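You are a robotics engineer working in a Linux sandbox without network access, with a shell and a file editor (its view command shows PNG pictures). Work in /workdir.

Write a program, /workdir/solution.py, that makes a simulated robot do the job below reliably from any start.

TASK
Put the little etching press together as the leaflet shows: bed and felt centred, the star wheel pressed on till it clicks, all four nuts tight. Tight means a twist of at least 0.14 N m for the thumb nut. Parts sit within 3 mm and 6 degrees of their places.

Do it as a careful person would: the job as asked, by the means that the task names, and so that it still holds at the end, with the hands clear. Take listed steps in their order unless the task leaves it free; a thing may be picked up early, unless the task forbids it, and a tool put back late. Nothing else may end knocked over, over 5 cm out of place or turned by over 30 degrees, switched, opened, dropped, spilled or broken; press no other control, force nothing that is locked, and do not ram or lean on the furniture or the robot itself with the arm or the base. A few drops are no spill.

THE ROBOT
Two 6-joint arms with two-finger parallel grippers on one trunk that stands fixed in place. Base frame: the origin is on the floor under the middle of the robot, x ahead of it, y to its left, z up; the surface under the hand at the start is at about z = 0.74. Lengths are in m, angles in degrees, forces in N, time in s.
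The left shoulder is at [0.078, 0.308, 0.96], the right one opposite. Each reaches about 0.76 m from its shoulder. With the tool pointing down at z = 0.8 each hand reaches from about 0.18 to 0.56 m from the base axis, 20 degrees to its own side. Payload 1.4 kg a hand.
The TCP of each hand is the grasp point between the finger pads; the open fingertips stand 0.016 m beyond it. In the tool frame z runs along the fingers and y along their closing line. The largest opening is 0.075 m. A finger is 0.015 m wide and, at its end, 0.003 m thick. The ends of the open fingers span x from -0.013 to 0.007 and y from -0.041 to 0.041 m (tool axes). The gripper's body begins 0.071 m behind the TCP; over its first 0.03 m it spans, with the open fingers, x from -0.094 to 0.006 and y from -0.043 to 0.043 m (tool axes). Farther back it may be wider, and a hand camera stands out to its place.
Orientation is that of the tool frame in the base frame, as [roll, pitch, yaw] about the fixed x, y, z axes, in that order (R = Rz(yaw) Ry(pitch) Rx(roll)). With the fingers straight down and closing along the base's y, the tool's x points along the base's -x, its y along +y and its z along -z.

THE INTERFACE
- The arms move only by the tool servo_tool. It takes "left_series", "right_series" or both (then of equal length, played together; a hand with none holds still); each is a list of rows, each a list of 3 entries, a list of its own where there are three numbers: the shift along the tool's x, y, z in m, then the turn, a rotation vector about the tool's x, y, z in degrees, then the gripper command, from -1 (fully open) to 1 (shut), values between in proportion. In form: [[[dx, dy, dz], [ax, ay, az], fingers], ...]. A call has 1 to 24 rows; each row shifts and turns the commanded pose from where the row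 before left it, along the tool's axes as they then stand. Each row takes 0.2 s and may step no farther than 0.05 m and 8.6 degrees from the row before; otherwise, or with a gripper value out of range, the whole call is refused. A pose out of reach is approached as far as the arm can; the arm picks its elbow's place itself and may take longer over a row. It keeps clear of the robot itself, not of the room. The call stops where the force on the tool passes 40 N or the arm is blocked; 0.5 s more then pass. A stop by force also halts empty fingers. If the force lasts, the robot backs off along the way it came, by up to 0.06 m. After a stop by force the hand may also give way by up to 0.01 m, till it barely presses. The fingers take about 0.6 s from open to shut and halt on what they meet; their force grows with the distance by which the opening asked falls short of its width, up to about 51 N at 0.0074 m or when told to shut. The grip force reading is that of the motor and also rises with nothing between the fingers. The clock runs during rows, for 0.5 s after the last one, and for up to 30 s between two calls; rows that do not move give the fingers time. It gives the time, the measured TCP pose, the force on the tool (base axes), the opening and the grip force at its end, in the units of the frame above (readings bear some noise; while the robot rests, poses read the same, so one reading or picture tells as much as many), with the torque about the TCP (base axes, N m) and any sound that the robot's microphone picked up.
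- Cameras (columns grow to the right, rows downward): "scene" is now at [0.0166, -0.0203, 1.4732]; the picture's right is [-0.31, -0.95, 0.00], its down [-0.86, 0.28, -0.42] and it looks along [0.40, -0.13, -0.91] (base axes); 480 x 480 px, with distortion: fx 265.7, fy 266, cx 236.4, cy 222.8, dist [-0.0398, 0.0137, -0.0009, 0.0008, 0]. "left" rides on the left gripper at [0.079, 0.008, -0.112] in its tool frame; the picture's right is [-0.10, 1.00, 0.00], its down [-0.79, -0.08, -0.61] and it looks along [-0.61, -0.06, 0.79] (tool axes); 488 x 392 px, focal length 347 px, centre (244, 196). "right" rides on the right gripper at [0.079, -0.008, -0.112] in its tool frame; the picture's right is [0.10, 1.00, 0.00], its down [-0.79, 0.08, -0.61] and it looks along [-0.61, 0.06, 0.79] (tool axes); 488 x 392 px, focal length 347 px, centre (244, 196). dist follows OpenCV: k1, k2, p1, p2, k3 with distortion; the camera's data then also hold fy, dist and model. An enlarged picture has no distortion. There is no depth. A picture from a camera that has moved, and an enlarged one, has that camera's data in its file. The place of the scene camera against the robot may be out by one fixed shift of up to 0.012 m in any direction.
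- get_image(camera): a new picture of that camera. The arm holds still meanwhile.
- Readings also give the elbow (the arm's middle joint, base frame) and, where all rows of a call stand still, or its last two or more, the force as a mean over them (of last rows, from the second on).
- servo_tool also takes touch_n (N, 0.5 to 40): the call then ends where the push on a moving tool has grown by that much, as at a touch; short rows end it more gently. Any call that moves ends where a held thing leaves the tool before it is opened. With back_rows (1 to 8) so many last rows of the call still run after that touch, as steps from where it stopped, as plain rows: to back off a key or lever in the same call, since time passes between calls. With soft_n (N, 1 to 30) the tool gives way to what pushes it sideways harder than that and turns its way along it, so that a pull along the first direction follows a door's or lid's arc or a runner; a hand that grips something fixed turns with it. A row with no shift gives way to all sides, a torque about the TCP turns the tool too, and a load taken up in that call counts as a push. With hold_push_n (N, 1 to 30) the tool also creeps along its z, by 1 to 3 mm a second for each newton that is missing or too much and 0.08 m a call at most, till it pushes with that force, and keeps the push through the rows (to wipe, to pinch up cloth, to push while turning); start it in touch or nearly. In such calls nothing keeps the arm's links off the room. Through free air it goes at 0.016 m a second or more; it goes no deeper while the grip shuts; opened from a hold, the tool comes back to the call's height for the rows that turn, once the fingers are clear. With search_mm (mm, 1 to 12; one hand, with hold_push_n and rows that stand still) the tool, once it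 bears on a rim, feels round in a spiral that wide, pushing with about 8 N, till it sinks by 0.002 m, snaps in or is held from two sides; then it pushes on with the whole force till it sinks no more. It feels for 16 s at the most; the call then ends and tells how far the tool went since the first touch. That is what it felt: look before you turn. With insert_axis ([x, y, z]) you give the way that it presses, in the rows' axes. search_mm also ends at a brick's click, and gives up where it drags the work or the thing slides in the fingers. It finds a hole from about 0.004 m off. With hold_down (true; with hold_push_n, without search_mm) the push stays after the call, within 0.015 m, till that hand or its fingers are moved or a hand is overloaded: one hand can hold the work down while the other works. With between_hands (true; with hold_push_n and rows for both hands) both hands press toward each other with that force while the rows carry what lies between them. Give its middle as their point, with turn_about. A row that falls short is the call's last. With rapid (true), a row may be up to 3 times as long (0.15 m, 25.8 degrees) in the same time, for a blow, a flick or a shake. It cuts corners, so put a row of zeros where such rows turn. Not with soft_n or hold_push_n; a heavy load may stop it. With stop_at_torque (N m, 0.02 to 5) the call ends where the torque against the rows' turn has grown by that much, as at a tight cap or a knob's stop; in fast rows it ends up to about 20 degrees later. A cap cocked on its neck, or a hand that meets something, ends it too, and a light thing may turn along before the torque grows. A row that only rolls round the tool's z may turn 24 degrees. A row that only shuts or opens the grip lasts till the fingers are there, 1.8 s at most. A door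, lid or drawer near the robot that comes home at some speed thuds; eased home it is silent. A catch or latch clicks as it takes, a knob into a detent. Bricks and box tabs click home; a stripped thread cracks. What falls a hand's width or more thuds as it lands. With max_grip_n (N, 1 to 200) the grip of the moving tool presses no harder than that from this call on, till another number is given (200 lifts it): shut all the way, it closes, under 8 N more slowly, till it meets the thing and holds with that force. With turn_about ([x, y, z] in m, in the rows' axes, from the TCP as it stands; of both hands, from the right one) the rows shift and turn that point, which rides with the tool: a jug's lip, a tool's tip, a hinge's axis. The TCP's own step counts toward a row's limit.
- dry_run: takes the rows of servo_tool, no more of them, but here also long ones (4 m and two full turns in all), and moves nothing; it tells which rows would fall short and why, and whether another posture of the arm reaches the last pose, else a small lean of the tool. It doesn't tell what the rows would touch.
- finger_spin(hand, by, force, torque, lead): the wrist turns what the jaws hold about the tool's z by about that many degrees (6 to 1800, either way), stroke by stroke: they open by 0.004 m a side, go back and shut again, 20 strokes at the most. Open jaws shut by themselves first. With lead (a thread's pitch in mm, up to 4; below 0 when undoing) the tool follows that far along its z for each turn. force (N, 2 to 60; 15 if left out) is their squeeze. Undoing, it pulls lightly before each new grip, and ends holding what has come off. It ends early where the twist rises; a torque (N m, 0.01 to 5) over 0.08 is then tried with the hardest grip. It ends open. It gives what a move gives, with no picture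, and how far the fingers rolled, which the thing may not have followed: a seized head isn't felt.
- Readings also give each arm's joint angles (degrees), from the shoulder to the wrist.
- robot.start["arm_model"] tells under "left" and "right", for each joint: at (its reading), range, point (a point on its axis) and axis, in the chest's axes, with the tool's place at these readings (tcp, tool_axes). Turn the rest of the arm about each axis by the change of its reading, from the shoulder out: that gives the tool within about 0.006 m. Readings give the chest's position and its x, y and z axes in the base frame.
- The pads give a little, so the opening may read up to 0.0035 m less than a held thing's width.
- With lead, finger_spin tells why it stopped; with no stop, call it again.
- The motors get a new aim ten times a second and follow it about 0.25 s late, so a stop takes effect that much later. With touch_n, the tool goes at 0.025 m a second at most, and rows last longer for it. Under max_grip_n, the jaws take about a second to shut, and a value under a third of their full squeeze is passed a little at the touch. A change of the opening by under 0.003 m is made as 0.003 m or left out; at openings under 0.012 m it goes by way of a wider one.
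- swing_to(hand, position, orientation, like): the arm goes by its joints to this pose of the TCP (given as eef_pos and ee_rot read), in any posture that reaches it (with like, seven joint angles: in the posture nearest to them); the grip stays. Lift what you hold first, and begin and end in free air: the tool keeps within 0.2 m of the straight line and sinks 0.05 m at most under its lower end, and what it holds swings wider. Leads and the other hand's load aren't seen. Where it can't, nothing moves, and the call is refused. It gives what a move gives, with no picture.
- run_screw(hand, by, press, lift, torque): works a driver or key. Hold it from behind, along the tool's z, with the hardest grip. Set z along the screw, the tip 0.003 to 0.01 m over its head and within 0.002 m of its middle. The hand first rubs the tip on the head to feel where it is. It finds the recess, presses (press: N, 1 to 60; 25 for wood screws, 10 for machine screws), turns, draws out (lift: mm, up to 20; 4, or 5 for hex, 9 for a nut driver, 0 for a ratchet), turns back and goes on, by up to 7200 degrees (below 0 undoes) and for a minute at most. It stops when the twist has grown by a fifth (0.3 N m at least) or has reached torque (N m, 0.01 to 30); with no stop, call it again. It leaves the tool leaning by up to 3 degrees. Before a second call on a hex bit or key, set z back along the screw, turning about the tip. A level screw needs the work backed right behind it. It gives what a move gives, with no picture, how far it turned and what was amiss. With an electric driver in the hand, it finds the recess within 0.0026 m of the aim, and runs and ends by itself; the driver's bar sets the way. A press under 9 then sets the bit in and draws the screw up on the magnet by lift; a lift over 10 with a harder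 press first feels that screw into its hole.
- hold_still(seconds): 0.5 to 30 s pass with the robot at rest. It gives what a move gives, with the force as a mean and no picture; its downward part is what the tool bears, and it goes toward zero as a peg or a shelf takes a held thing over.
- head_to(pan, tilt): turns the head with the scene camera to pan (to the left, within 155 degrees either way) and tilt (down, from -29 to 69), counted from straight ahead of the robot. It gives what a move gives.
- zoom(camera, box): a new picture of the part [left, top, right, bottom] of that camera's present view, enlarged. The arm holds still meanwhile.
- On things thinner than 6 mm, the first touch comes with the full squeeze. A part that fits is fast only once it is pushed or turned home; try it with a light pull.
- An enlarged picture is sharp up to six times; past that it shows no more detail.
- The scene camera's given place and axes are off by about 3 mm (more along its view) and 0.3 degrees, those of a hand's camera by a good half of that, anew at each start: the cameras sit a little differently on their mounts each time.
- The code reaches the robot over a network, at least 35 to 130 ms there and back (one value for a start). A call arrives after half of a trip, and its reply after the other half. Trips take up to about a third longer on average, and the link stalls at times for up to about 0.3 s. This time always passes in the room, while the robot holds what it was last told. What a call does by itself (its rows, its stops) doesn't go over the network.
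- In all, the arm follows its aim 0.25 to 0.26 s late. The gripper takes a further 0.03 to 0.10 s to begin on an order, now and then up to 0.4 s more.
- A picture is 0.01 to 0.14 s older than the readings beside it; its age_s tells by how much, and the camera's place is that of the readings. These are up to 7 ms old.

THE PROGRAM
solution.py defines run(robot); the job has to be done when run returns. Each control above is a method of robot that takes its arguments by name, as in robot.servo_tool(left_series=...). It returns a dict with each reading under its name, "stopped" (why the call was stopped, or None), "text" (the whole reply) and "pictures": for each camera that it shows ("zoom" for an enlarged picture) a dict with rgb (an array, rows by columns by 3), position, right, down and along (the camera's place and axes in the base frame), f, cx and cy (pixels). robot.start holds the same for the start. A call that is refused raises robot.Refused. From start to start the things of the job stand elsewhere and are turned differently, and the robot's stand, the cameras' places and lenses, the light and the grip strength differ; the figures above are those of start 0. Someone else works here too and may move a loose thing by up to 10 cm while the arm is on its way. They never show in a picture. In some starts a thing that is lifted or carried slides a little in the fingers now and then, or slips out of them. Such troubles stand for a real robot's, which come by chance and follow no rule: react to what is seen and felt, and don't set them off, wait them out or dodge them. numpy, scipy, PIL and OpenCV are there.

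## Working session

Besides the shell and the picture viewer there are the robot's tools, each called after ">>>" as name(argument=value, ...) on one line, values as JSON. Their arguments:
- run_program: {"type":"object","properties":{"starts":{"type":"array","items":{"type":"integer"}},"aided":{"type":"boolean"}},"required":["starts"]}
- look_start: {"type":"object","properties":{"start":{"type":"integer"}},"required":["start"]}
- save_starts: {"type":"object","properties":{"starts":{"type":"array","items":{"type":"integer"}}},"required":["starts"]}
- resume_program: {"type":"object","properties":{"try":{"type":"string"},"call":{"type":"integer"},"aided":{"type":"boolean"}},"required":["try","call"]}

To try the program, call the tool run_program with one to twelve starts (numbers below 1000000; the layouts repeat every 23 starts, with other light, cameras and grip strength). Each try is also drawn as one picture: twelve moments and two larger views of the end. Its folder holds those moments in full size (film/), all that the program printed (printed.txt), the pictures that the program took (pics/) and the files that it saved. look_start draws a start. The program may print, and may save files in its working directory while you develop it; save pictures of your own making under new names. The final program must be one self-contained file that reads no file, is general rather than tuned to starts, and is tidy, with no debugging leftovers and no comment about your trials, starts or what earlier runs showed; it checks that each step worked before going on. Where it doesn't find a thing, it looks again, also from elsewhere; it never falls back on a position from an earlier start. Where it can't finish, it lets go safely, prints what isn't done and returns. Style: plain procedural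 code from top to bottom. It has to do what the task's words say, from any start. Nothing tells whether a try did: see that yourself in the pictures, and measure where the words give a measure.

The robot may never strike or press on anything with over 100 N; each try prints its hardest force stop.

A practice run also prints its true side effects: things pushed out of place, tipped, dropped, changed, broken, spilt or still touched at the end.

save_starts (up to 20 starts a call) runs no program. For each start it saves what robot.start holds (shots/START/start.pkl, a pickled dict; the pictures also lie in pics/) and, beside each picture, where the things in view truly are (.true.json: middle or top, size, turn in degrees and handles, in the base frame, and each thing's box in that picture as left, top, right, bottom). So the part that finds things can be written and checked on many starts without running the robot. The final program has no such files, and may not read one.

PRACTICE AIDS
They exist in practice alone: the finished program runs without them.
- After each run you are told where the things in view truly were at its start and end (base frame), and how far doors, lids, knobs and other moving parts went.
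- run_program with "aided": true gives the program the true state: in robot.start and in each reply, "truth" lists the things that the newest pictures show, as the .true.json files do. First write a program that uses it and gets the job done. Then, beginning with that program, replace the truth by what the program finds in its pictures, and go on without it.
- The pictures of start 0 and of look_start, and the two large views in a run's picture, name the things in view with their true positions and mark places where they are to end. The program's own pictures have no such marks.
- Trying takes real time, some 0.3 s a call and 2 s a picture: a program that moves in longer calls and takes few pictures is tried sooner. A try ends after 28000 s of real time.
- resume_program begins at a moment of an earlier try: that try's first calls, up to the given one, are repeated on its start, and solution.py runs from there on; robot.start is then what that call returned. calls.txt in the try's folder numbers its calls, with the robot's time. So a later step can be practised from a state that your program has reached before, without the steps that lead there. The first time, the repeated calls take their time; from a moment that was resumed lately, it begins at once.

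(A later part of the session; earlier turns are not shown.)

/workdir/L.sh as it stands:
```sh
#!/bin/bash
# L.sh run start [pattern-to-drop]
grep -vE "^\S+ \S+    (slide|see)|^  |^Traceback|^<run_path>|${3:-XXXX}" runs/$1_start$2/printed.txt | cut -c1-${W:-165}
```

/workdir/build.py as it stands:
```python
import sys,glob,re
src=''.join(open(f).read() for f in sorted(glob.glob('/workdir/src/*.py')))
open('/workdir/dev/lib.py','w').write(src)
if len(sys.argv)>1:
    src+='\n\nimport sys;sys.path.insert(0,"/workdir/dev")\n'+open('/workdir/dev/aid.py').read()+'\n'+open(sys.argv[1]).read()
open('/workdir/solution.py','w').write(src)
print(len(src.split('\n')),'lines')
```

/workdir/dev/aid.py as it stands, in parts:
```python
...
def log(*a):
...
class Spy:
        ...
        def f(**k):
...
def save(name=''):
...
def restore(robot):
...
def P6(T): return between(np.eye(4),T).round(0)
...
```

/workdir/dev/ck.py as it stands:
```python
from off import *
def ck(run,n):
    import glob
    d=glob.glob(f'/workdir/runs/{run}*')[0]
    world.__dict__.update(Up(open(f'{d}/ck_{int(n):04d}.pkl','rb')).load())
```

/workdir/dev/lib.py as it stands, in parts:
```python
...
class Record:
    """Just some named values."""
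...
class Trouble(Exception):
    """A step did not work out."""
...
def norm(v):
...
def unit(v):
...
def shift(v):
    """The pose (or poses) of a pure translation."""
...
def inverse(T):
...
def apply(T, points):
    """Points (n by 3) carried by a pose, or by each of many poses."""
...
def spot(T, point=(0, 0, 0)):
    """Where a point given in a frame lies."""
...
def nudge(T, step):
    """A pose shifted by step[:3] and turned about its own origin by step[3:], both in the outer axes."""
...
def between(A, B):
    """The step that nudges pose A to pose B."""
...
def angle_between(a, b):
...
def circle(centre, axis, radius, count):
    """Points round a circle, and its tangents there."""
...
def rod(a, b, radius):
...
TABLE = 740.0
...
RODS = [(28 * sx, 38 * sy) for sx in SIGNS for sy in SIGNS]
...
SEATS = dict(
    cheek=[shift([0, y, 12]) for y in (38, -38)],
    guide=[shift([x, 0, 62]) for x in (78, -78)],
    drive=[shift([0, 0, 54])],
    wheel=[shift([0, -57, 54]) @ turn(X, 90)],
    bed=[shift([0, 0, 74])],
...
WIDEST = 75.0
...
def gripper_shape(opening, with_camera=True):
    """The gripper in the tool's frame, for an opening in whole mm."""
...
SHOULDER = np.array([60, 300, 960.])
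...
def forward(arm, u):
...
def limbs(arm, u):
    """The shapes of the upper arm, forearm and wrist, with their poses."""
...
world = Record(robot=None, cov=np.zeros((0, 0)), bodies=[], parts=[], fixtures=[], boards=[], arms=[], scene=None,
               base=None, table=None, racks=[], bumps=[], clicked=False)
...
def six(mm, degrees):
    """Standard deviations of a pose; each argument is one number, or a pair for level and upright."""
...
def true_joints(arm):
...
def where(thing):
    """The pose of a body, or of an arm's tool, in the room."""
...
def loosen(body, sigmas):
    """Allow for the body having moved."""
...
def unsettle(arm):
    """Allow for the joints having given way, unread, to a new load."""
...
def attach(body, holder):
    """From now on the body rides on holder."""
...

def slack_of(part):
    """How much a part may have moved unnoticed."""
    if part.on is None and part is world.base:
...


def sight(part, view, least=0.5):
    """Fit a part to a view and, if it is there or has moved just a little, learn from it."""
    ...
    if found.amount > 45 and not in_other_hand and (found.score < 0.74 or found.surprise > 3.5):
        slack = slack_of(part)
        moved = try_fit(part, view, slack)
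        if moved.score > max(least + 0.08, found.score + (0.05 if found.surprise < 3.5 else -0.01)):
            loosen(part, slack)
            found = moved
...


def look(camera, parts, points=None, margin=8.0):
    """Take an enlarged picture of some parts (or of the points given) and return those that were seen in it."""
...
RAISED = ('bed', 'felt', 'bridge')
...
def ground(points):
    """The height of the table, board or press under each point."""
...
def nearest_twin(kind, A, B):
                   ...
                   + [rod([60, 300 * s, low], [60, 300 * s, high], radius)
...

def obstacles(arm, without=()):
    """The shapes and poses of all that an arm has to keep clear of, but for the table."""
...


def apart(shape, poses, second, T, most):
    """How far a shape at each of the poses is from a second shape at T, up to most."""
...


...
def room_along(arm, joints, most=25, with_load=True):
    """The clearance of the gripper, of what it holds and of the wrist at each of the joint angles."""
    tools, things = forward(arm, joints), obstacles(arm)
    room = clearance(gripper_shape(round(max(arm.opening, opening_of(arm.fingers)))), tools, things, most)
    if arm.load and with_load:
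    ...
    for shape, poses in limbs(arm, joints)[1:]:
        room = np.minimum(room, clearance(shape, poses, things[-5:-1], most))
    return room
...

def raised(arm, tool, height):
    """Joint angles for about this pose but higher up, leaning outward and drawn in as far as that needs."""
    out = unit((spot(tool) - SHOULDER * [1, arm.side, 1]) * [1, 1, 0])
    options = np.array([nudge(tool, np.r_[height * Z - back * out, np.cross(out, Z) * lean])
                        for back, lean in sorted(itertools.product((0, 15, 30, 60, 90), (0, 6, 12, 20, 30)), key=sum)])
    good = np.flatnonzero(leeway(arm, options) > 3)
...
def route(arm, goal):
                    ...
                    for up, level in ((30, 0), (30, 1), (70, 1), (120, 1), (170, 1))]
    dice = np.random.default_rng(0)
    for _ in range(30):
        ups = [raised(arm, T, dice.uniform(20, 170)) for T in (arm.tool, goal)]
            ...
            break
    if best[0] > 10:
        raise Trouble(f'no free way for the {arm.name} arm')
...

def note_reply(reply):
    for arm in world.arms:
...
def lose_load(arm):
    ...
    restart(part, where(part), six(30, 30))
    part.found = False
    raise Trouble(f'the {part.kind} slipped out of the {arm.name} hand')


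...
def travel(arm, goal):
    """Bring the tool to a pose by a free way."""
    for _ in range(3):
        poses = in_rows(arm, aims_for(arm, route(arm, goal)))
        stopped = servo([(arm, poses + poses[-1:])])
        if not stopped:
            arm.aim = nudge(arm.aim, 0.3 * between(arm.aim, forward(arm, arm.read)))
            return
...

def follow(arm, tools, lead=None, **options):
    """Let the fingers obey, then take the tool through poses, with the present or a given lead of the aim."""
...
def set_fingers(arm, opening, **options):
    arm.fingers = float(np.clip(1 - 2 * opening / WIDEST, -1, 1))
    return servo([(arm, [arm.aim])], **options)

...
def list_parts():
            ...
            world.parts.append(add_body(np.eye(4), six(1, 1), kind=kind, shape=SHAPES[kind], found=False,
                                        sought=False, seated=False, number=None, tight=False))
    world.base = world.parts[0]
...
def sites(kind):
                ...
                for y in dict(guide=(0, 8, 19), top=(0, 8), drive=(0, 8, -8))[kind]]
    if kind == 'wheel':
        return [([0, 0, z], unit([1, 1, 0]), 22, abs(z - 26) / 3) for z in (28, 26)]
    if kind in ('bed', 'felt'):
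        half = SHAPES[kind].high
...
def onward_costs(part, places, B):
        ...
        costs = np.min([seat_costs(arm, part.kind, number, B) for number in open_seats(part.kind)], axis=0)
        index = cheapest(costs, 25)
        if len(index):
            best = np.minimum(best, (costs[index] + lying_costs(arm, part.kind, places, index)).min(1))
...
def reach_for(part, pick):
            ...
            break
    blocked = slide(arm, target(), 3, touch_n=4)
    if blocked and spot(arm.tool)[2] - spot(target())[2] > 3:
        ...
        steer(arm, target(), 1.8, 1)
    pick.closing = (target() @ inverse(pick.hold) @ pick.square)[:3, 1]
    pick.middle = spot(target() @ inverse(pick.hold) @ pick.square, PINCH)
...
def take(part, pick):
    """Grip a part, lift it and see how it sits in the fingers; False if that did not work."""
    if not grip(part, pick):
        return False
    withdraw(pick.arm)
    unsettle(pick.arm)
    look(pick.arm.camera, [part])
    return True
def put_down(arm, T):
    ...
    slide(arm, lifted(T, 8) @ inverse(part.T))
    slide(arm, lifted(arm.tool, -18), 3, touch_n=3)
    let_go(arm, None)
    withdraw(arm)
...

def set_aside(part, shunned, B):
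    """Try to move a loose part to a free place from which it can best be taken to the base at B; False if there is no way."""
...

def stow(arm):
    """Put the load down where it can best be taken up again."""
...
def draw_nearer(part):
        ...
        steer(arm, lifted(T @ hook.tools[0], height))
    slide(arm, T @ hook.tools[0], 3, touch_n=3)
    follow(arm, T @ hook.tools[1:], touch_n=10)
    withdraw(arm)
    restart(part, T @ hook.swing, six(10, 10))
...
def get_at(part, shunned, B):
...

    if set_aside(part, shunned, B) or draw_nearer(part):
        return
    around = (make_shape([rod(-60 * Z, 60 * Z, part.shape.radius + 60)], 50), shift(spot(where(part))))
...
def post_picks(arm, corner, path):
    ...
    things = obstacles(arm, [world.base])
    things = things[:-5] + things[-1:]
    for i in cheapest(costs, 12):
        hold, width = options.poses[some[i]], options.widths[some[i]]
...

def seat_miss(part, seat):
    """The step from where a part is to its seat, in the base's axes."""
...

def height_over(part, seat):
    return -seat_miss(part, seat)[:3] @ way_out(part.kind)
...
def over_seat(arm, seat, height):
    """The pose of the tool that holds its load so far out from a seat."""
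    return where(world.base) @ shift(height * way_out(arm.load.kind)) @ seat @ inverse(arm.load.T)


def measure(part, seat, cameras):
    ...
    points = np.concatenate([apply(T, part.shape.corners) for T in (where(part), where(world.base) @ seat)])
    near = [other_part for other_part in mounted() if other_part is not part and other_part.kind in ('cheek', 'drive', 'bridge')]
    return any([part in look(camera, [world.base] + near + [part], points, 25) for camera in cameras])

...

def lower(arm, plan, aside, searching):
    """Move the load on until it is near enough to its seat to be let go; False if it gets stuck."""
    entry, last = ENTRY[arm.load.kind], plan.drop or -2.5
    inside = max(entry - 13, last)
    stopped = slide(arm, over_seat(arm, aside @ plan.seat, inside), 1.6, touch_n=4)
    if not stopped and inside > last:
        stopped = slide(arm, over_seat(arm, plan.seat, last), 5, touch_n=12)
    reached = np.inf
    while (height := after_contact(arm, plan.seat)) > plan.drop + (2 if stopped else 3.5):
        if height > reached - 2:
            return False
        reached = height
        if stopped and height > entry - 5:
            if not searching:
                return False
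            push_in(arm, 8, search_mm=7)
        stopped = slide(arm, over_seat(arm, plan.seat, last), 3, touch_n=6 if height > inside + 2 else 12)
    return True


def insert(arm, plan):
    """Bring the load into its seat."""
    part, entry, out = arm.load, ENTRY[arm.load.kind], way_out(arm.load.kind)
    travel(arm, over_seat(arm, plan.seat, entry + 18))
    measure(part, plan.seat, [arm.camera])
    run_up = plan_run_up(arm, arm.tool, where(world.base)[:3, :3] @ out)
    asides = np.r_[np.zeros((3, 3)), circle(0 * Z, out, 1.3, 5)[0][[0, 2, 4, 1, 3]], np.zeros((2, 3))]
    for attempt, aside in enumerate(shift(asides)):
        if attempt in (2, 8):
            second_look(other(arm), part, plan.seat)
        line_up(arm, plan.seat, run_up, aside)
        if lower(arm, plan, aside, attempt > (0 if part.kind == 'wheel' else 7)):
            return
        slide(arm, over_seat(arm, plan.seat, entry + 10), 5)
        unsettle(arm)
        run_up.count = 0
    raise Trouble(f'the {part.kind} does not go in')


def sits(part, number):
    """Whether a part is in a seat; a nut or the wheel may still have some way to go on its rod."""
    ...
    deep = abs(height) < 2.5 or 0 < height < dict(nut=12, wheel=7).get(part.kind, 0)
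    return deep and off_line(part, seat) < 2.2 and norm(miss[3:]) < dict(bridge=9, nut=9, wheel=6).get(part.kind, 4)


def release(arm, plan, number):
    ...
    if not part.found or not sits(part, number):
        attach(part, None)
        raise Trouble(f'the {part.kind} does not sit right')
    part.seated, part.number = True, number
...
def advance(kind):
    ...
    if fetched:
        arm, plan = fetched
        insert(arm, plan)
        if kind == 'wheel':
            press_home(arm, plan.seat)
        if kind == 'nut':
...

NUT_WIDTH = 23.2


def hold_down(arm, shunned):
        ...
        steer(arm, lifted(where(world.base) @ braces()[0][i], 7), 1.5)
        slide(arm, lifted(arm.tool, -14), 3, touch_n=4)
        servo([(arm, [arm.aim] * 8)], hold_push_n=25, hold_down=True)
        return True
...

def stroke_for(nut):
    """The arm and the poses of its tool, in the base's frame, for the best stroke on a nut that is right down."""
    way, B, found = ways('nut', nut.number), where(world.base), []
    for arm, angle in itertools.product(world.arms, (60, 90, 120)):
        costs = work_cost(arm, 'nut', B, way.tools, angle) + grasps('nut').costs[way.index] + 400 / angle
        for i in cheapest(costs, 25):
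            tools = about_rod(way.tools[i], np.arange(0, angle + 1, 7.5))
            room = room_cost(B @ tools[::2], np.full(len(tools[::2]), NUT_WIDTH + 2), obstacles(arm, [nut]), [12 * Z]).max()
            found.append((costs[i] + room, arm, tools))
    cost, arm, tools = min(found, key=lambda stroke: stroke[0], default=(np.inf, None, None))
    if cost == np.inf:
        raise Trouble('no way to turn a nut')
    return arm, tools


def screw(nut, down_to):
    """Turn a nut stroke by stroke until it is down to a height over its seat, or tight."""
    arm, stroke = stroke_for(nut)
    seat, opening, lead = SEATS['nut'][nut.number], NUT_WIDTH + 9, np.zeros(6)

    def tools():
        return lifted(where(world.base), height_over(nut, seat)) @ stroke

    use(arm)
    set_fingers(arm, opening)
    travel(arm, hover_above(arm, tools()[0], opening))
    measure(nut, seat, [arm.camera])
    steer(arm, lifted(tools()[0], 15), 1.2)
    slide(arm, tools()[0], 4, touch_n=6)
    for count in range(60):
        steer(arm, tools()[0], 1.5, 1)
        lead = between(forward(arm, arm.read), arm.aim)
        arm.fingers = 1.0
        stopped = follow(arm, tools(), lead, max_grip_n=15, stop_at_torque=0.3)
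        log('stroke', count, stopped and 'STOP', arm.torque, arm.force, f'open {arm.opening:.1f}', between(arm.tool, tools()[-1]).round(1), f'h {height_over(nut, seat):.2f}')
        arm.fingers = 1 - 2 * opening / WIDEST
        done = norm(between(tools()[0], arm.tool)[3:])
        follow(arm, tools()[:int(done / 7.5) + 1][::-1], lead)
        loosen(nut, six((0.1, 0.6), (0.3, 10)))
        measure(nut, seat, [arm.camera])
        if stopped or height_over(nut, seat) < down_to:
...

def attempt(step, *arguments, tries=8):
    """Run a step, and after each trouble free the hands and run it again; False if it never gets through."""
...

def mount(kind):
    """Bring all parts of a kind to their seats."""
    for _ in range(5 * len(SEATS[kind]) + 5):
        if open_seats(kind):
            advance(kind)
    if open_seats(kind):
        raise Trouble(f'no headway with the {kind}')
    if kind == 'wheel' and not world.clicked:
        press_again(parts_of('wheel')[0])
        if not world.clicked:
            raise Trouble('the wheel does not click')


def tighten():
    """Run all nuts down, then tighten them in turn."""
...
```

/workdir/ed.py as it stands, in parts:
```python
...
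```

```bash
cd /workdir; cp -r src src_033; cat > /tmp/e1.py <<'E'
from ed import *
# ---- obstacles
cut('60','def obstacles(arm, without=()):','def apart(','''def shapes_of(arm):
    return [(gripper_shape(round(arm.opening)), arm.tool)] + limbs(arm, true_joints(arm))


def obstacles(arm, without=()):
    """The shapes and poses of all that an arm has to plan around, but for the table; an empty hand can make way."""
    bodies = [part for part in world.parts if part.found and part not in carried(arm)] + world.boards + world.fixtures
    things = [(body.shape, where(body)) for body in bodies if body not in without] + [(TRUNK, np.eye(4))]
    return things + (shapes_of(other(arm)) if other(arm).load else [])


''')
sub('60','''    tools, things = forward(arm, joints), obstacles(arm)
''','''    tools, second = forward(arm, joints), shapes_of(other(arm))
    things = obstacles(arm) + ([] if other(arm).load else second)
''')
sub('60','clearance(shape, poses, things[-5:-1], most)','clearance(shape, poses, second, most)')
sub('80','''    things = things[:-5] + things[-1:]
''','')
# ---- route
sub('60','''def raised(arm, tool, height):
    """Joint angles for about this pose but higher up, leaning outward and drawn in as far as that needs."""
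    out = unit((spot(tool) - SHOULDER * [1, arm.side, 1]) * [1, 1, 0])
    options = np.array([nudge(tool, np.r_[height * Z - back * out, np.cross(out, Z) * lean])
''','''def raised(arm, tool, height, inward=0.0):
    """Joint angles for about this pose but higher up and drawn in, leaning outward as far as that needs."""
    out = unit((spot(tool) - SHOULDER * [1, arm.side, 1]) * [1, 1, 0])
    options = np.array([nudge(tool, np.r_[height * Z - (inward + back) * out, np.cross(out, Z) * lean])
''')
sub('60','''    dice = np.random.default_rng(0)
''','''    plans += [[raised(arm, arm.tool, up, inward), raised(arm, arm.tool, 120, inward), raised(arm, goal, 70)]
              for inward in (40, 90) for up in (15, 50)]
    dice = np.random.default_rng(0)
''')
sub('60','if best[0] > 10:','if best[0] > 17:')
sub('60','''    for _ in range(3):
        poses = in_rows(arm, aims_for(arm, route(arm, goal)))
''','''    for _ in range(3):
        if norm(between(forward(arm, arm.read), arm.aim)[:3]) > 15:
            arm.aim = forward(arm, arm.read)
        poses = in_rows(arm, aims_for(arm, route(arm, goal)))
''')
sub('60','''def follow(arm, tools''','''def feel_toward(arm, goal, step, push=11):
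    """Move the tool straight toward a pose until it bears on something; say whether it does."""
    way = unit(spot(goal) - spot(arm.tool))
    stopped = slide(arm, goal, step, touch_n=push)
    lag = (spot(goal) - spot(arm.tool)) @ way
    if lag > 5 and not stopped:
        servo([(arm, in_rows(arm, [shift((2 - lag) * way) @ arm.aim]))])
    return lag > (3 if stopped else 5)


def follow(arm, tools''')
# ---- skills
sub('75','''        part.found = False
        return False
    if not alike''','''        part.found = part.seated
        return False
    if not alike''')
cut('75','    blocked = slide(arm, target(), 3, touch_n=4)','    pick.closing','''    if feel_toward(arm, target(), 3):
        note_bump(pick)
        slide(arm, lifted(arm.tool, over))
        loosen(part, six((3, 1), (2, 5)))
        return False
    steer(arm, target(), 1.8, 1)
''')
sub('75','''    if not grip(part, pick):
        return False
    withdraw(pick.arm)
''','''    if not grip(part, pick):
        return False
    part.source = where(part)
    withdraw(pick.arm)
''')
sub('75','''    slide(arm, lifted(arm.tool, -18), 3, touch_n=3)
''','''    feel_toward(arm, lifted(T, -4) @ inverse(part.T), 2)
''')
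cut('75','def set_aside(','def stow(','''def set_aside(part, shunned, B, most=np.inf):
    """Try to move a loose part to a free place from which it can best be taken to the base at B.

    False if there is no way to do so that costs less than most.
    """
    places = free_places(part, shunned)
    onward = onward_costs(part, places, B)
    for pick in detour_picks(part, places, onward)[:8]:
        if pick.cost < most and place_plan(pick.arm, part, pick.square, pick.width, places, onward):
            if take(part, pick):
                put_away(pick.arm, places, onward)
            return True
    return False


def put_away(arm, places, onward):
    """Put the load down at the best of the places, or else where it came from."""
    plan = place_plan(arm, arm.load, inverse(arm.load.T), arm.width, places, onward)
    put_down(arm, plan.T if plan else arm.load.source)


''')
sub('75','''    slide(arm, T @ hook.tools[0], 3, touch_n=3)
    follow(arm, T @ hook.tools[1:], touch_n=10)
''','''    feel_toward(arm, T @ hook.tools[0], 3)
    follow(arm, T @ hook.tools[1:], touch_n=14)
''')
sub('75','''    if set_aside(part, shunned, B) or draw_nearer(part):
''','''    if part.kind in RAISED and (set_aside(part, shunned, B, 45) or draw_nearer(part)) or set_aside(part, shunned, B):
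''')
# ---- sight
sub('50','''def slack_of(part):
''','''def mover(part):
    """What has moved if a part is not where it was: the whole press, if the part is held fast in it."""
    return world.base if part.seated and part.kind in ('cheek', 'guide', 'drive', 'top', 'block') else part


def slack_of(part):
''')
sub('50','''        slack = slack_of(part)
''','''        slack = slack_of(mover(part))
''')
sub('50','loosen(part, slack)','loosen(mover(part), slack)')
E
python3 /tmp/e1.py; python3 build.py; cd dev; cat > t1.py <<'E'
from ck import *
ck('033_start9',428)
arm=[a for a in world.arms if a.load][0];part=arm.load
print(arm.name,P6(part.T),P6(where(part)),P6(arm.tool),leeway(arm,arm.tool))
places=free_places(part,shunned_by_base());print(len(places))
onward=onward_costs(part,places,where(world.base));print(np.sort(onward)[::10])
hold=inverse(part.T)
poses = (places[:, None] @ symmetries(part.kind)).reshape(-1, 4, 4)
rc=reach_cost(arm, poses @ hold, [30 * Z]);gc=ground_cost(poses @ hold, arm.width)
print(np.isfinite(rc).sum(),np.isfinite(gc).sum(),np.isfinite(rc+gc).sum())
tips=fingertips(poses@hold,arm.width);print(np.unique((tips[...,2]-ground(tips)).min(0).round(1)))
print(place_plan(arm,part,hold,arm.width,places,onward))
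E
python3 t1.py; cd ..; W=170 ./L.sh 033 9 | grep -n "bed" | head -20
```

```text
2778 lines
right [   1.   -0.   14. -177.    0.  -31.] [ 630. -236.  813.    0.    0.   67.] [ 628. -242.  826. -139.  -92.  -25.] 5.152495157529845
36
[40. 40. 40. 40.]
22 144 22
[0.9 4.7]
None
4:[19 t9] register bed q0.81 [ 652. -209.  758.   -0.    0.   90.] 
208:[388 t723] set_aside False bed 
211:[399 t745] checkpoint bed
212:[403 t752] register bed q0.82 [ 636. -235.  758.   -0.    0.   67.] 
216:[413 t770] grip bed right False cost 20.8 open 62.5 hold [-63.   0.  13.   0. 150.  -0.] lean 30 
217:[413 t770] checkpoint bed
222:[425 t793] grip bed right True cost 61.4 open 55.4 hold [ -6.  -0.  14. 177.   0.  31.] lean 20 
223:[427 t795] TROUBLE no place for the bed ['get_at', 'g', 'set_aside', 'put_away']
224:Trouble: no place for the bed
226:[428 t798] TROUBLE no place for the bed ['free_hands', 'free_hands', 'stow', 'put_away']
227:Trouble: no place for the bed
229:[428 t798] TROUBLE no place for the bed ['free_hands', 'free_hands', 'stow', 'put_away']
230:Trouble: no place for the bed
232:[428 t798] TROUBLE no place for the bed ['free_hands', 'free_hands', 'stow', 'put_away']
233:Trouble: no place for the bed
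235:[428 t798] TROUBLE no place for the bed ['free_hands', 'free_hands', 'stow', 'put_away']
236:Trouble: no place for the bed
238:[428 t798] TROUBLE no place for the bed ['free_hands', 'free_hands', 'stow', 'put_away']
239:Trouble: no place for the bed
241:[428 t798] TROUBLE no place for the bed ['free_hands', 'free_hands', 'stow', 'put_away']
```

```bash
cd /workdir; cat > /tmp/e2.py <<'E'
from ed import *
sub('72','''        index = cheapest(costs, 25)
''','''        depths = grasps(part.kind).depths
        index = np.concatenate([cheapest(np.where(depths == depth, costs, np.inf), 12) for depth in np.unique(depths)])
''')
E
python3 /tmp/e2.py; python3 build.py; cd dev; cat >> t1.py <<'E'
for a in world.arms:
    c=seat_costs(a,'bed',0,where(world.base));print(a.name,[(d,c[grasps('bed').depths==d].min().round(1)) for d in (2,8,12,15)])
print(P6(where(world.base)),np.unique(spot(places).round(),axis=0))
print([(P6(b.T),b.shape.high) for b in world.boards],[ (f.shape.low,f.shape.high) for f in world.fixtures])
E
python3 t1.py
```

```text
2779 lines
right [   1.   -0.   14. -177.    0.  -31.] [ 630. -236.  813.    0.    0.   67.] [ 628. -242.  826. -139.  -92.  -25.] 5.152495157529845
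36
[17.16 17.16 17.16 17.16]
22 144 22
[0.9 4.7]
None
left [(2, np.float64(8.0)), (8, np.float64(3.0)), (12, np.float64(3.2)), (15, np.float64(8.0))]
right [(2, np.float64(8.0)), (8, np.float64(5.4)), (12, np.float64(5.4)), (15, np.float64(9.2))]
[451.  52. 744.  -0.   0.  31.] [[ 420. -524.  745.]
 [ 432. -476.  745.]
 [ 480. -560.  745.]
 [ 480. -428.  745.]
 [ 504. -512.  745.]
 [ 504. -464.  745.]
 [ 504. -392.  745.]
 [ 528. -428.  745.]]
[(array([552., 306., 740.,   0.,   0.,  89.]), array([120., 150.,   9.])), (array([ 541., -226.,  740.,    0.,    0.,   89.]), array([120., 145.,   9.]))] [(array([ 713.64, -147.67,  740.  ]), array([1025.9 ,  367.78, 1020.  ])), (array([625.31, 539.31, 740.  ]), array([854.59, 726.96, 865.44])), (array([ 654.49, -627.71,  740.  ]), array([ 883.75, -404.62,  875.92]))]
```

```bash
cd /workdir; cat > /tmp/e3.py <<'E'
from ed import *
cut('85','def seat_miss(','def height_over(','''LAYERS = ('bed', 'felt')


def true_seat(kind, seat):
    """A seat, shifted sideways as far as the parts that form it are seen to be off their own places."""
    offsets = []
    for host in mounted():
        if (kind, host.kind) == ('wheel', 'drive'):
            offsets.append(spot(host.T, -70 * Y) - spot(SEATS['drive'][0], -70 * Y))
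        elif kind in ('drive', 'top', 'block') and host.kind == 'cheek' and spot(host.T)[1] * spot(seat)[1] > -500:
            offsets.append(spot(host.T, 112 * Z) - spot(SEATS['cheek'][host.number], 112 * Z))
    return shift(np.mean(offsets or [0 * Z], axis=0).clip(-1.5, 1.5) * (way_out(kind) == 0)) @ seat


def seat_miss(part, seat):
    """The step from where a part is to its seat, in the base's axes."""
    T, seat = inverse(where(world.base)) @ where(part), true_seat(part.kind, seat)
    miss = between(nearest_twin(part.kind, T, seat), seat)
    if part.kind in ROLLERS + ('nut', 'wheel'):
        miss[5 if part.kind == 'nut' else 4] = 0
    return miss


''')
sub('85','''    return where(world.base) @ shift(height * way_out(arm.load.kind)) @ seat @ inverse(arm.load.T)
''','''    kind = arm.load.kind
    return where(world.base) @ shift(height * way_out(kind)) @ true_seat(kind, seat) @ inverse(arm.load.T)
''')
sub('85','''    near = [other_part for other_part in mounted() if other_part is not part and other_part.kind in ('cheek', 'drive', 'bridge')]
''','''    kinds = ('cheek', 'drive', 'bridge') + LAYERS * (part.kind in LAYERS)
    near = [neighbour for neighbour in mounted() if neighbour is not part and neighbour.kind in kinds]
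''')
cut('85','def lower(','def sits(','''def lower(arm, plan, aside, searching):
    """Move the load on until it is near enough to its seat to be let go; False if it gets stuck."""
    kind = arm.load.kind
    inside = max(ENTRY[kind] - 13, plan.drop or -2.5)
    stuck = feel_toward(arm, over_seat(arm, aside @ plan.seat, inside), 1.6)
    if not stuck and inside > (plan.drop or -2.5):
        stuck = feel_toward(arm, over_seat(arm, plan.seat, plan.drop or -2.5), 5, 14)
    reached = np.inf
    while (height := after_contact(arm, plan.seat)) > plan.drop + (2 if stuck else 3.5):
        if height > reached - 2:
            return False
        reached = height
        if stuck and (height > ENTRY[kind] - 5 or kind == 'block'):
            if not searching:
                return False
            push_in(arm, 8, search_mm=7)
        stuck = feel_toward(arm, over_seat(arm, plan.seat, plan.drop or -2.5), 3, 14)
    return True


def lay_true(arm, plan):
    """Lift the bed or the felt a little and lay it down anew, until it is in the middle."""
    aside = np.zeros(3)
    for _ in range(4):
        if off_line(arm.load, plan.seat) < 1:
            return
        slide(arm, over_seat(arm, shift(aside) @ plan.seat, plan.drop + 10), 4)
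        feel_toward(arm, over_seat(arm, shift(aside) @ plan.seat, plan.drop or -1), 3)
        after_contact(arm, plan.seat)
        aside += seat_miss(arm.load, plan.seat)[:3] * [0.6, 0.3, 0]


def insert(arm, plan):
    """Bring the load into its seat; after each failure, try again a little to another side."""
    part, entry, out = arm.load, ENTRY[arm.load.kind], way_out(arm.load.kind)
    travel(arm, over_seat(arm, plan.seat, entry + 18))
    measure(part, plan.seat, [arm.camera])
    run_up = plan_run_up(arm, arm.tool, where(world.base)[:3, :3] @ out)
    near, far = circle(0 * Z, out, 1.3, 5)[0][[0, 2, 4, 1, 3]], circle(0 * Z, out, 2.2, 6)[0][[0, 3, 1, 4, 2, 5]]
    for attempt, aside in enumerate(shift([0 * Z, 0 * Z, *near, 0 * Z, *far])):
        if attempt in (1, 7):
            second_look(other(arm), part, plan.seat)
        line_up(arm, plan.seat, run_up, aside)
        if lower(arm, plan, aside, attempt >= dict(wheel=1, block=2).get(part.kind, 7)):
            return
        slide(arm, over_seat(arm, plan.seat, entry + 10), 5)
        unsettle(arm)
        run_up.count = 0
    raise Trouble(f'the {part.kind} does not go in')


''')
sub('85','''    return deep and off_line(part, seat) < 2.2 and norm(miss[3:]) < dict(bridge=9, nut=9, wheel=6).get(part.kind, 4)
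''','''    in_line = off_line(part, seat) < dict(bed=6).get(part.kind, 2.2)
    return deep and in_line and norm(miss[3:]) < dict(bridge=9, nut=9, wheel=6).get(part.kind, 4)


def unseat(part):
    attach(part, None)
    part.seated, part.number, part.snug, part.tight = False, None, False, False
''')
sub('85','''        attach(part, None)
        raise Trouble(f'the {part.kind} does not sit right')''','''        unseat(part)
        raise Trouble(f'the {part.kind} does not sit right')''')
sub('85','''        if kind == 'wheel':
            press_home(arm, plan.seat)
''','''        if kind in LAYERS:
            lay_true(arm, plan)
        if kind == 'wheel':
            press_home(arm, plan.seat)
''')
sub('65','number=None, tight=False','number=None, snug=False, tight=False')
E
python3 /tmp/e3.py; python3 build.py; W=170 ./L.sh 033 12 | grep -nE "(bed|felt)" | cut -c1-170 | head -50
```

```text
2815 lines
4:[15 t12] register bed q0.86 [ 543. -361.  758.   -0.    0.   89.] 
7:[15 t12] register felt q0.78 [ 457. -391.  757.    0.    1.   88.] 
211:[410 t785] grip bed right True cost 4.9 open 55.4 hold [ -55.    0.   12. -180.    0.    0.] lean 1 
212:[416 t801] measure True bed miss [  4.9   4.1 -75.5   0.3  -0.9   0.1] in hand [ 59.   1.   9. 180.   2.   2.] 
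214:[419 t803] measure True bed miss [  2.8   1.5 -62.   -0.   -0.9  -0.2] in hand [ 59.   1.   9. 180.   2.   2.] 
216:[422 t806] measure True bed miss [  1.2  -0.1 -57.3   0.3  -0.1  -0.1] in hand [ 59.   1.   9. 180.   2.   2.] 
220:[428 t817] measure True bed miss [ 0.9  0.6  0.8  0.1 -0.8  0.1] in hand [ 59.   1.  10. 180.   2.   4.] 
222:[432 t820] measure True bed miss [ 0.2  0.3  1.  -0.1 -1.6  0.1] in hand  
224:[432 t820] checkpoint bed
227:[443 t845] grip felt right True cost 10.2 open 53.8 hold [ -57.    0.   15. -180.    0.    0.] lean 0 
228:[448 t855] measure True felt miss [  1.6   1.  -67.1  -0.2  -0.1   0.1] in hand [  57.    1.   13. -180.   -1.   -1.] 
230:[451 t858] measure True felt miss [  1.5   1.7 -52.5  -0.2   0.3  -0.4] in hand [ 57.   1.  13. 180.   1.   1.] 
232:[454 t861] measure True felt miss [  0.8   0.5 -47.5  -0.1   0.1   0.1] in hand [ 58.   1.  13. 180.   1.   1.] 
235:[459 t870] measure True felt miss [ 1.1 -0.3 -3.4  0.2  0.4  0. ] in hand [  58.    1.   14. -180.   -2.   -2.] 
237:[463 t874] measure True felt miss [ 1.  -0.1  0.7 -0.4  0.6 -0. ] in hand  
239:[463 t874] checkpoint felt
2369:[2570 t6068] END [('cheek', array([ 1.1,  0.9, -4.1])), ('cheek', array([-3.3, -0.2,  2. ])), ('bed', array([ 0.4, -0. ,  1.4])), ('bridge', array([ 3.9, -2.1,  3.5]
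```

```bash
cd /workdir; cat > /tmp/e4.py <<'E'
from ed import *
sub('85','''    in_line = off_line(part, seat) < dict(bed=6).get(part.kind, 2.2)
    return deep and in_line and norm''','''    return deep and off_line(part, seat) < 2.2 and norm''')
sub('85','''    for host in mounted():
        if (kind, host.kind) == ('wheel', 'drive'):
''','''    for host in mounted():
        if (kind, host.kind) == ('felt', 'bed'):
            return shift((spot(host.T) - spot(host.T).clip(-1, 1)) * X) @ seat
        if (kind, host.kind) == ('wheel', 'drive'):
''')
sub('85','''        arm, plan = fetched
        insert(arm, plan)
''','''        arm, plan = fetched
        world.clicked &= kind != 'wheel'
        insert(arm, plan)
''')
sub('87','''NUT_WIDTH = 23.2
''','''NUT_WIDTH, NUT_OPENING, PITCH = 23.2, 32.0, 1.0

# The twists (N m) at which a nut counts as snug and as tight, and what the joints' friction adds to a reading.
SNUG, TIGHT, DRAG = 0.12, 0.2, 0.09
''')
sub('87','''        slide(arm, lifted(arm.tool, -14), 3, touch_n=4)
''','''        slide(arm, lifted(arm.tool, -10), 3, touch_n=8)
''')
cut('87','def stroke_for(',None,'''def stroke_for(nut):
    """The best stroke on a nut that is right down: the arm, its tool's first pose in the base's frame and the angle."""
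    way, B, found = ways('nut', nut.number), where(world.base), []
    for arm, angle in itertools.product(world.arms, (60, 90, 120)):
        costs = work_cost(arm, 'nut', B, way.tools, angle) + grasps('nut').costs[way.index] + 400 / angle
        for i in cheapest(costs, 25):
            tools = B @ about_rod(way.tools[i], np.arange(0, angle + 1, 15))
            room = room_cost(tools, np.full(len(tools), NUT_WIDTH + 2), obstacles(arm, [nut]), [12 * Z]).max()
            found.append(Record(cost=costs[i] + room, arm=arm, tool=way.tools[i], angle=angle))
    for i in cheapest(np.array([stroke.cost for stroke in found]), 1):
        return found[i]
    raise Trouble('no way to turn a nut')


def at_nut(nut, stroke, angles=0.0):
    """The poses of the tool, so far into a stroke, at a nut as it is seen now."""
    return where(world.base) @ shift(spot(nut.T) - spot(SEATS['nut'][nut.number])) @ about_rod(stroke.tool, angles)


def reach_nut(nut, stroke):
    """Bring the open fingers round a nut on its rod."""
    arm, seat = stroke.arm, SEATS['nut'][nut.number]
    use(arm)
    set_fingers(arm, NUT_OPENING)
    travel(arm, hover_above(arm, at_nut(nut, stroke), NUT_OPENING))
    if not measure(nut, seat, [arm.camera]):
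        if not second_look(arm, nut, seat):
            unseat(nut)
            nut.found = False
            raise Trouble('a nut has gone from its rod')
        travel(arm, hover_above(arm, at_nut(nut, stroke), NUT_OPENING))
    steer(arm, lifted(at_nut(nut, stroke), 17), 1.5, 1)
    look(arm.camera, [nut])
    steer(arm, lifted(at_nut(nut, stroke), 14), 1.2)
    if feel_toward(arm, at_nut(nut, stroke), 3):
        raise Trouble('the fingers do not get round a nut')


def turn_nut(nut, stroke, angles, squeeze, torque):
    """Grip a nut, turn it, let go and turn back; say whether it held against the torque."""
    arm = stroke.arm
    steer(arm, at_nut(nut, stroke), 1.5, 1)
    tools = at_nut(nut, stroke, angles)
    arm.aim, arm.fingers = forward(arm, arm.read), 1.0
    stopped = follow(arm, tools, max_grip_n=squeeze, stop_at_torque=torque)
    misses, twist = between(tools, arm.tool), arm.torque[2]
    reached = norm(misses[:, 3:]).argmin()
    log('stroke', nut.number, squeeze, torque, 'STOP' if stopped else '-', angles[reached], arm.torque, arm.force, f'open {arm.opening:.1f}', misses[reached].round(1), f'h {height_over(nut, SEATS["nut"][nut.number]):.2f}')
    if arm.opening < NUT_WIDTH - 4:
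        raise Trouble('the fingers came off a nut')
    if norm(misses[reached, :3]) > 5 or stopped and any(word in stopped for word in ('limit', 'short', 'left the', 'blocked')):
        set_fingers(arm, NUT_OPENING)
        raise Trouble('a stroke on a nut went astray')
    arm.fingers = fingers_for(NUT_OPENING)
    follow(arm, at_nut(nut, stroke, np.linspace(angles[reached], 0, int(angles[reached] / 8) + 2)))
    nut.T = nudge(nut.T, -angles[reached] * np.r_[PITCH / 360 * Z, Z])
    loosen(nut, six((0.1, 0.3), (0.3, 8)))
    look(arm.camera, [nut])
    return bool(stopped) or twist > torque + DRAG


def screw(number, down_to):
    """Turn the nut on a rod until it is down to a height over its seat, or tight; briskly, but slowly once it is snug."""
    mount('nut')
    nut = next(nut for nut in parts_of('nut') if nut.number == number)
    stroke, seat, limit = stroke_for(nut), SEATS['nut'][number], SNUG
    reach_nut(nut, stroke)
    nut.tight = False
    for _ in range(60):
        if nut.tight or height_over(nut, seat) < down_to:
            break
        if nut.snug:
            nut.tight = turn_nut(nut, stroke, np.arange(0, 43, 2.), 200, TIGHT)
        elif turn_nut(nut, stroke, np.arange(0, stroke.angle + 1, 7.5), 30, limit):
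            nut.snug, limit = height_over(nut, seat) < 4, limit + 0.04
    withdraw(stroke.arm)


def off_centre():
    """How far the bed and the felt are from the middle of the press, in the base's axes."""
    return np.array([spot(part.T) * [1, 1, 0] for part in mounted() if part.kind in LAYERS])


def watch_bed(moved, mm):
    """Allow for the bed and the felt having moved by about so much, give or take so many mm along the press."""
    for part in mounted():
        if part.kind in LAYERS:
            part.T = shift(moved * [1, 1, 0]) @ part.T
            loosen(part, np.array([1, 0.3, 0.05, 0.05, 0.05, 0.2]) * mm)


def slide_bed(bed, pick):
    """Take the bed by its sides, and slide it to the middle by sight."""
    arm = pick.arm
    if not reach_for(bed, pick):
        return
    set_fingers(arm, 0, max_grip_n=25)
    moved, stopped = 0 * Z, None
    for _ in range(8):
        watch_bed(moved, 1.5)
        measure(bed, SEATS['bed'][0], [arm.camera, world.scene])
        miss, axes, before = -off_centre().mean(0), where(world.base)[:3, :3], spot(arm.tool)
        if norm(miss) < 0.7 or stopped:
            break
        stopped = slide(arm, shift(axes @ miss) @ arm.tool, 1, touch_n=14)
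        moved = axes.T @ (spot(arm.tool) - before)
    arm.aim = nudge(arm.aim, 0.7 * between(arm.aim, forward(arm, arm.read))) if False else arm.aim
    servo([(arm, [nudge(arm.aim, 0.7 * between(arm.aim, forward(arm, arm.read)))])])
    set_fingers(arm, pick.width + 9)
    withdraw(arm)


def centre_bed(within):
    """Look whether the bed and the felt are still in the middle, and slide them back there if not."""
    bed = parts_of('bed')[0]
    for count in range(4):
        watch_bed(0 * Z, 2)
        for arm in world.arms:
            park(arm)
        measure(bed, SEATS['bed'][0], [world.scene])
        any(second_look(arm, bed, SEATS['bed'][0]) for arm in world.arms[::1 if spot(where(bed))[1] > 0 else -1])
        log('centre', off_centre().round(1).tolist())
        if norm(off_centre()).max() < within or norm(off_centre().mean(0)) < 0.8 or count == 3:
            return
        options = [pick for arm in world.arms for pick in picks(arm, bed, where(bed), grasps('bed').costs)]
        if not options:
            raise Trouble('no way to take hold of the bed')
        slide_bed(bed, min(options, key=lambda pick: pick.cost))
''')
sub('87','''    arm.aim = nudge(arm.aim, 0.7 * between(arm.aim, forward(arm, arm.read))) if False else arm.aim
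''','')
sub('60','''def note_reply(''','''def fingers_for(opening):
    return float(np.clip(1 - 2 * opening / WIDEST, -1, 1))


def note_reply(''')
sub('60','arm.fingers = float(np.clip(1 - 2 * opening / WIDEST, -1, 1))\n    return servo','arm.fingers = fingers_for(opening)\n    return servo')
cut('90','def attempt(',None,'''def attempt(step, *arguments, tries=6):
    """Run a step, and after each trouble free the hands and run it again; False if it never gets through."""
    for count in range(tries):
        try:
            if count:
                free_hands()
            step(*arguments)
            return True
        except Exception as trouble:
            print('Trouble:', trouble)
    return False


def set_down(arm):
    """Lower a load that finds no better place until it bears on something, and leave it there."""
    feel_toward(arm, lifted(arm.tool, TABLE - apply(where(arm.load), arm.load.shape.corners)[:, 2].min()), 4)
    let_go(arm, None)
    withdraw(arm)


def undone():
    """What is not done, in words."""
    left = [f'a {kind} is not in its place' for kind in SEATS if open_seats(kind)]
    left += ['the wheel has not clicked'] * (not world.clicked)
    left += [f'the {kind} is not in the middle' for kind, off in zip(LAYERS, off_centre()) if norm(off) > 3]
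    return left + ['a nut is not tight' for nut in parts_of('nut') if not nut.tight]


def run(robot):
    wake(robot)
    list_parts()
    if attempt(get_ready, tries=3):
        attempt(place_base, tries=4)
        if all(attempt(mount, kind) for kind in SEATS):
            for number in range(len(RODS)):
                attempt(screw, number, 3.2)
            attempt(centre_bed, 1.6, tries=3)
            for number in 2 * list(range(len(RODS))):
                attempt(screw, number, -np.inf)
            attempt(centre_bed, 2.5, tries=2)
    if not attempt(free_hands, tries=3):
        for arm in world.arms:
            if arm.load:
                attempt(set_down, arm, tries=1)
    print('Not done: ' + '; '.join(undone()) if undone() else 'The press is put together.')
''')
open(path('85'),'a').write('''

def mount(kind):
    """Bring all parts of a kind to their seats."""
    for _ in range(5 * len(SEATS[kind]) + 5):
        if open_seats(kind):
            advance(kind)
    if open_seats(kind):
        raise Trouble(f'no headway with the {kind}')
    if kind == 'wheel' and not world.clicked:
        press_again(parts_of('wheel')[0])
        if not world.clicked:
            raise Trouble('the wheel does not click')
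''')
E
python3 /tmp/e4.py
cat > dev/x_go.py <<'E'
import traceback,resource
_adv=advance
def advance(kind):
    _adv(kind);save(kind)
_screw=screw
def screw(n,d):
    log('screw',n,d);_screw(n,d);save('screw')
_fh=free_hands
def free_hands():
    save('trouble?');_fh()
_T=Trouble.__init__
def _init(s,*a):
    _T(s,*a)
    if 'look from' not in a[0]: log('TROUBLE',*a,[f.name for f in traceback.extract_stack()[-5:-1]])
Trouble.__init__=_init
_attempt=attempt
def attempt(step,*a,**k):
    def f(*a):
        try: step(*a)
        except Trouble: raise
        except Exception: log('EXCEPTION');traceback.print_exc(limit=-4,file=sys.stdout);raise
    return _attempt(f,*a,**k)
_gr=get_ready
def get_ready():
    if getattr(world,'calls0',0): return
    _gr();log(world.red,[spot(b.T) for b in world.boards],[p.kind for p in missing()]);save()
_wake,_lp,_pb=wake,list_parts,place_base
def wake(robot):
    if not restore(robot): _wake(Spy(robot));_lp()
def list_parts(): pass
def place_base():
    if not mounted(): _pb()
_run=run
def run(robot):
    _run(robot);save('end')
    log('END',[(q.kind,seat_miss(q,SEATS[q.kind][q.number]).round(1)[:3].tolist()) for q in mounted()])
    log(f'cpu {time.process_time():.0f} rss {resource.getrusage(0).ru_maxrss/1e3:.0f}')
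E
python3 build.py dev/x_go.py; cd dev; cat > t1.py <<'E'
from ck import *
ck('033_start12',914)
for p in world.parts: p.snug=False
for nut in parts_of('nut'):
    s=stroke_for(nut);print(nut.number,s.arm.name,s.angle,round(s.cost,1),P6(s.tool),angle_between(s.tool[:3,2],-Z), at_nut(nut,s).shape,at_nut(nut,s,np.arange(0,43,2.)).shape)
bed=parts_of('bed')[0]
for arm in world.arms:
    print([(round(p.cost,1),P6(p.hold)) for p in picks(arm,bed,where(bed),grasps('bed').costs)[:2]])
    print(P6(best_view(arm,bed)))
print(off_centre())
for k in ('drive','top','block','wheel','felt'): print(k,[spot(true_seat(k,s))-spot(s) for s in SEATS[k]])
ck('033_start0',445)
arm=[a for a in world.arms if a.load][0];plan=seat_plan(arm,arm.load,0,inverse(arm.load.T),arm.width)
j=route(arm,over_seat(arm,plan.seat,73));print(len(j),room_along(arm,j).round())
E
python3 t1.py
```

```text
3074 lines
2 left 60 11.1 [-31.  36. 159. -44. 164.   4.] 9.999999999999975 (4, 4) (22, 4, 4)
0 left 120 11.4 [ 23.  33. 164. -58. 140.  16.] 29.99999999999999 (4, 4) (22, 4, 4)
1 right 120 9.6 [  29.  -40.  160.  143. -110.    0.] 0.0 (4, 4) (22, 4, 4)
3 right 60 10.7 [-30. -39. 160. -47. 174.   0.] 0.0 (4, 4) (22, 4, 4)
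[(np.float64(13.0), array([-58.,   0.,   3.,   0., 130.,  -0.])), (np.float64(13.0), array([-58.,   0.,   3.,   0., 130.,   0.]))]
[429.  76. 939. 127.  89. -40.]
[(np.float64(4.2), array([-55.,   0.,   8., 179.,  -0.,  16.])), (np.float64(4.2), array([ -55.,    0.,    8., -179.,    0.,  -16.]))]
[ 297. -169.  935.  -66.  137.   18.]
[[-0.32  0.05  0.  ]
 [-1.    0.1   0.  ]]
drive [array([0.45, 0.51, 0.  ])]
top [array([0.45, 0.51, 0.  ])]
block [array([-0.03,  0.73,  0.  ]), array([0.92, 0.29, 0.  ])]
wheel [array([ 1.5,  0. , -1.5])]
felt [array([0., 0., 0.])]
32 [24. 25. 25. 25. 25. 25. 25. 25. 25. 25. 25. 25. 25. 25. 25. 25. 25. 25. 25. 25. 25. 25. 25. 25. 25. 25. 25. 25. 25. 21.  7.  7.]
```

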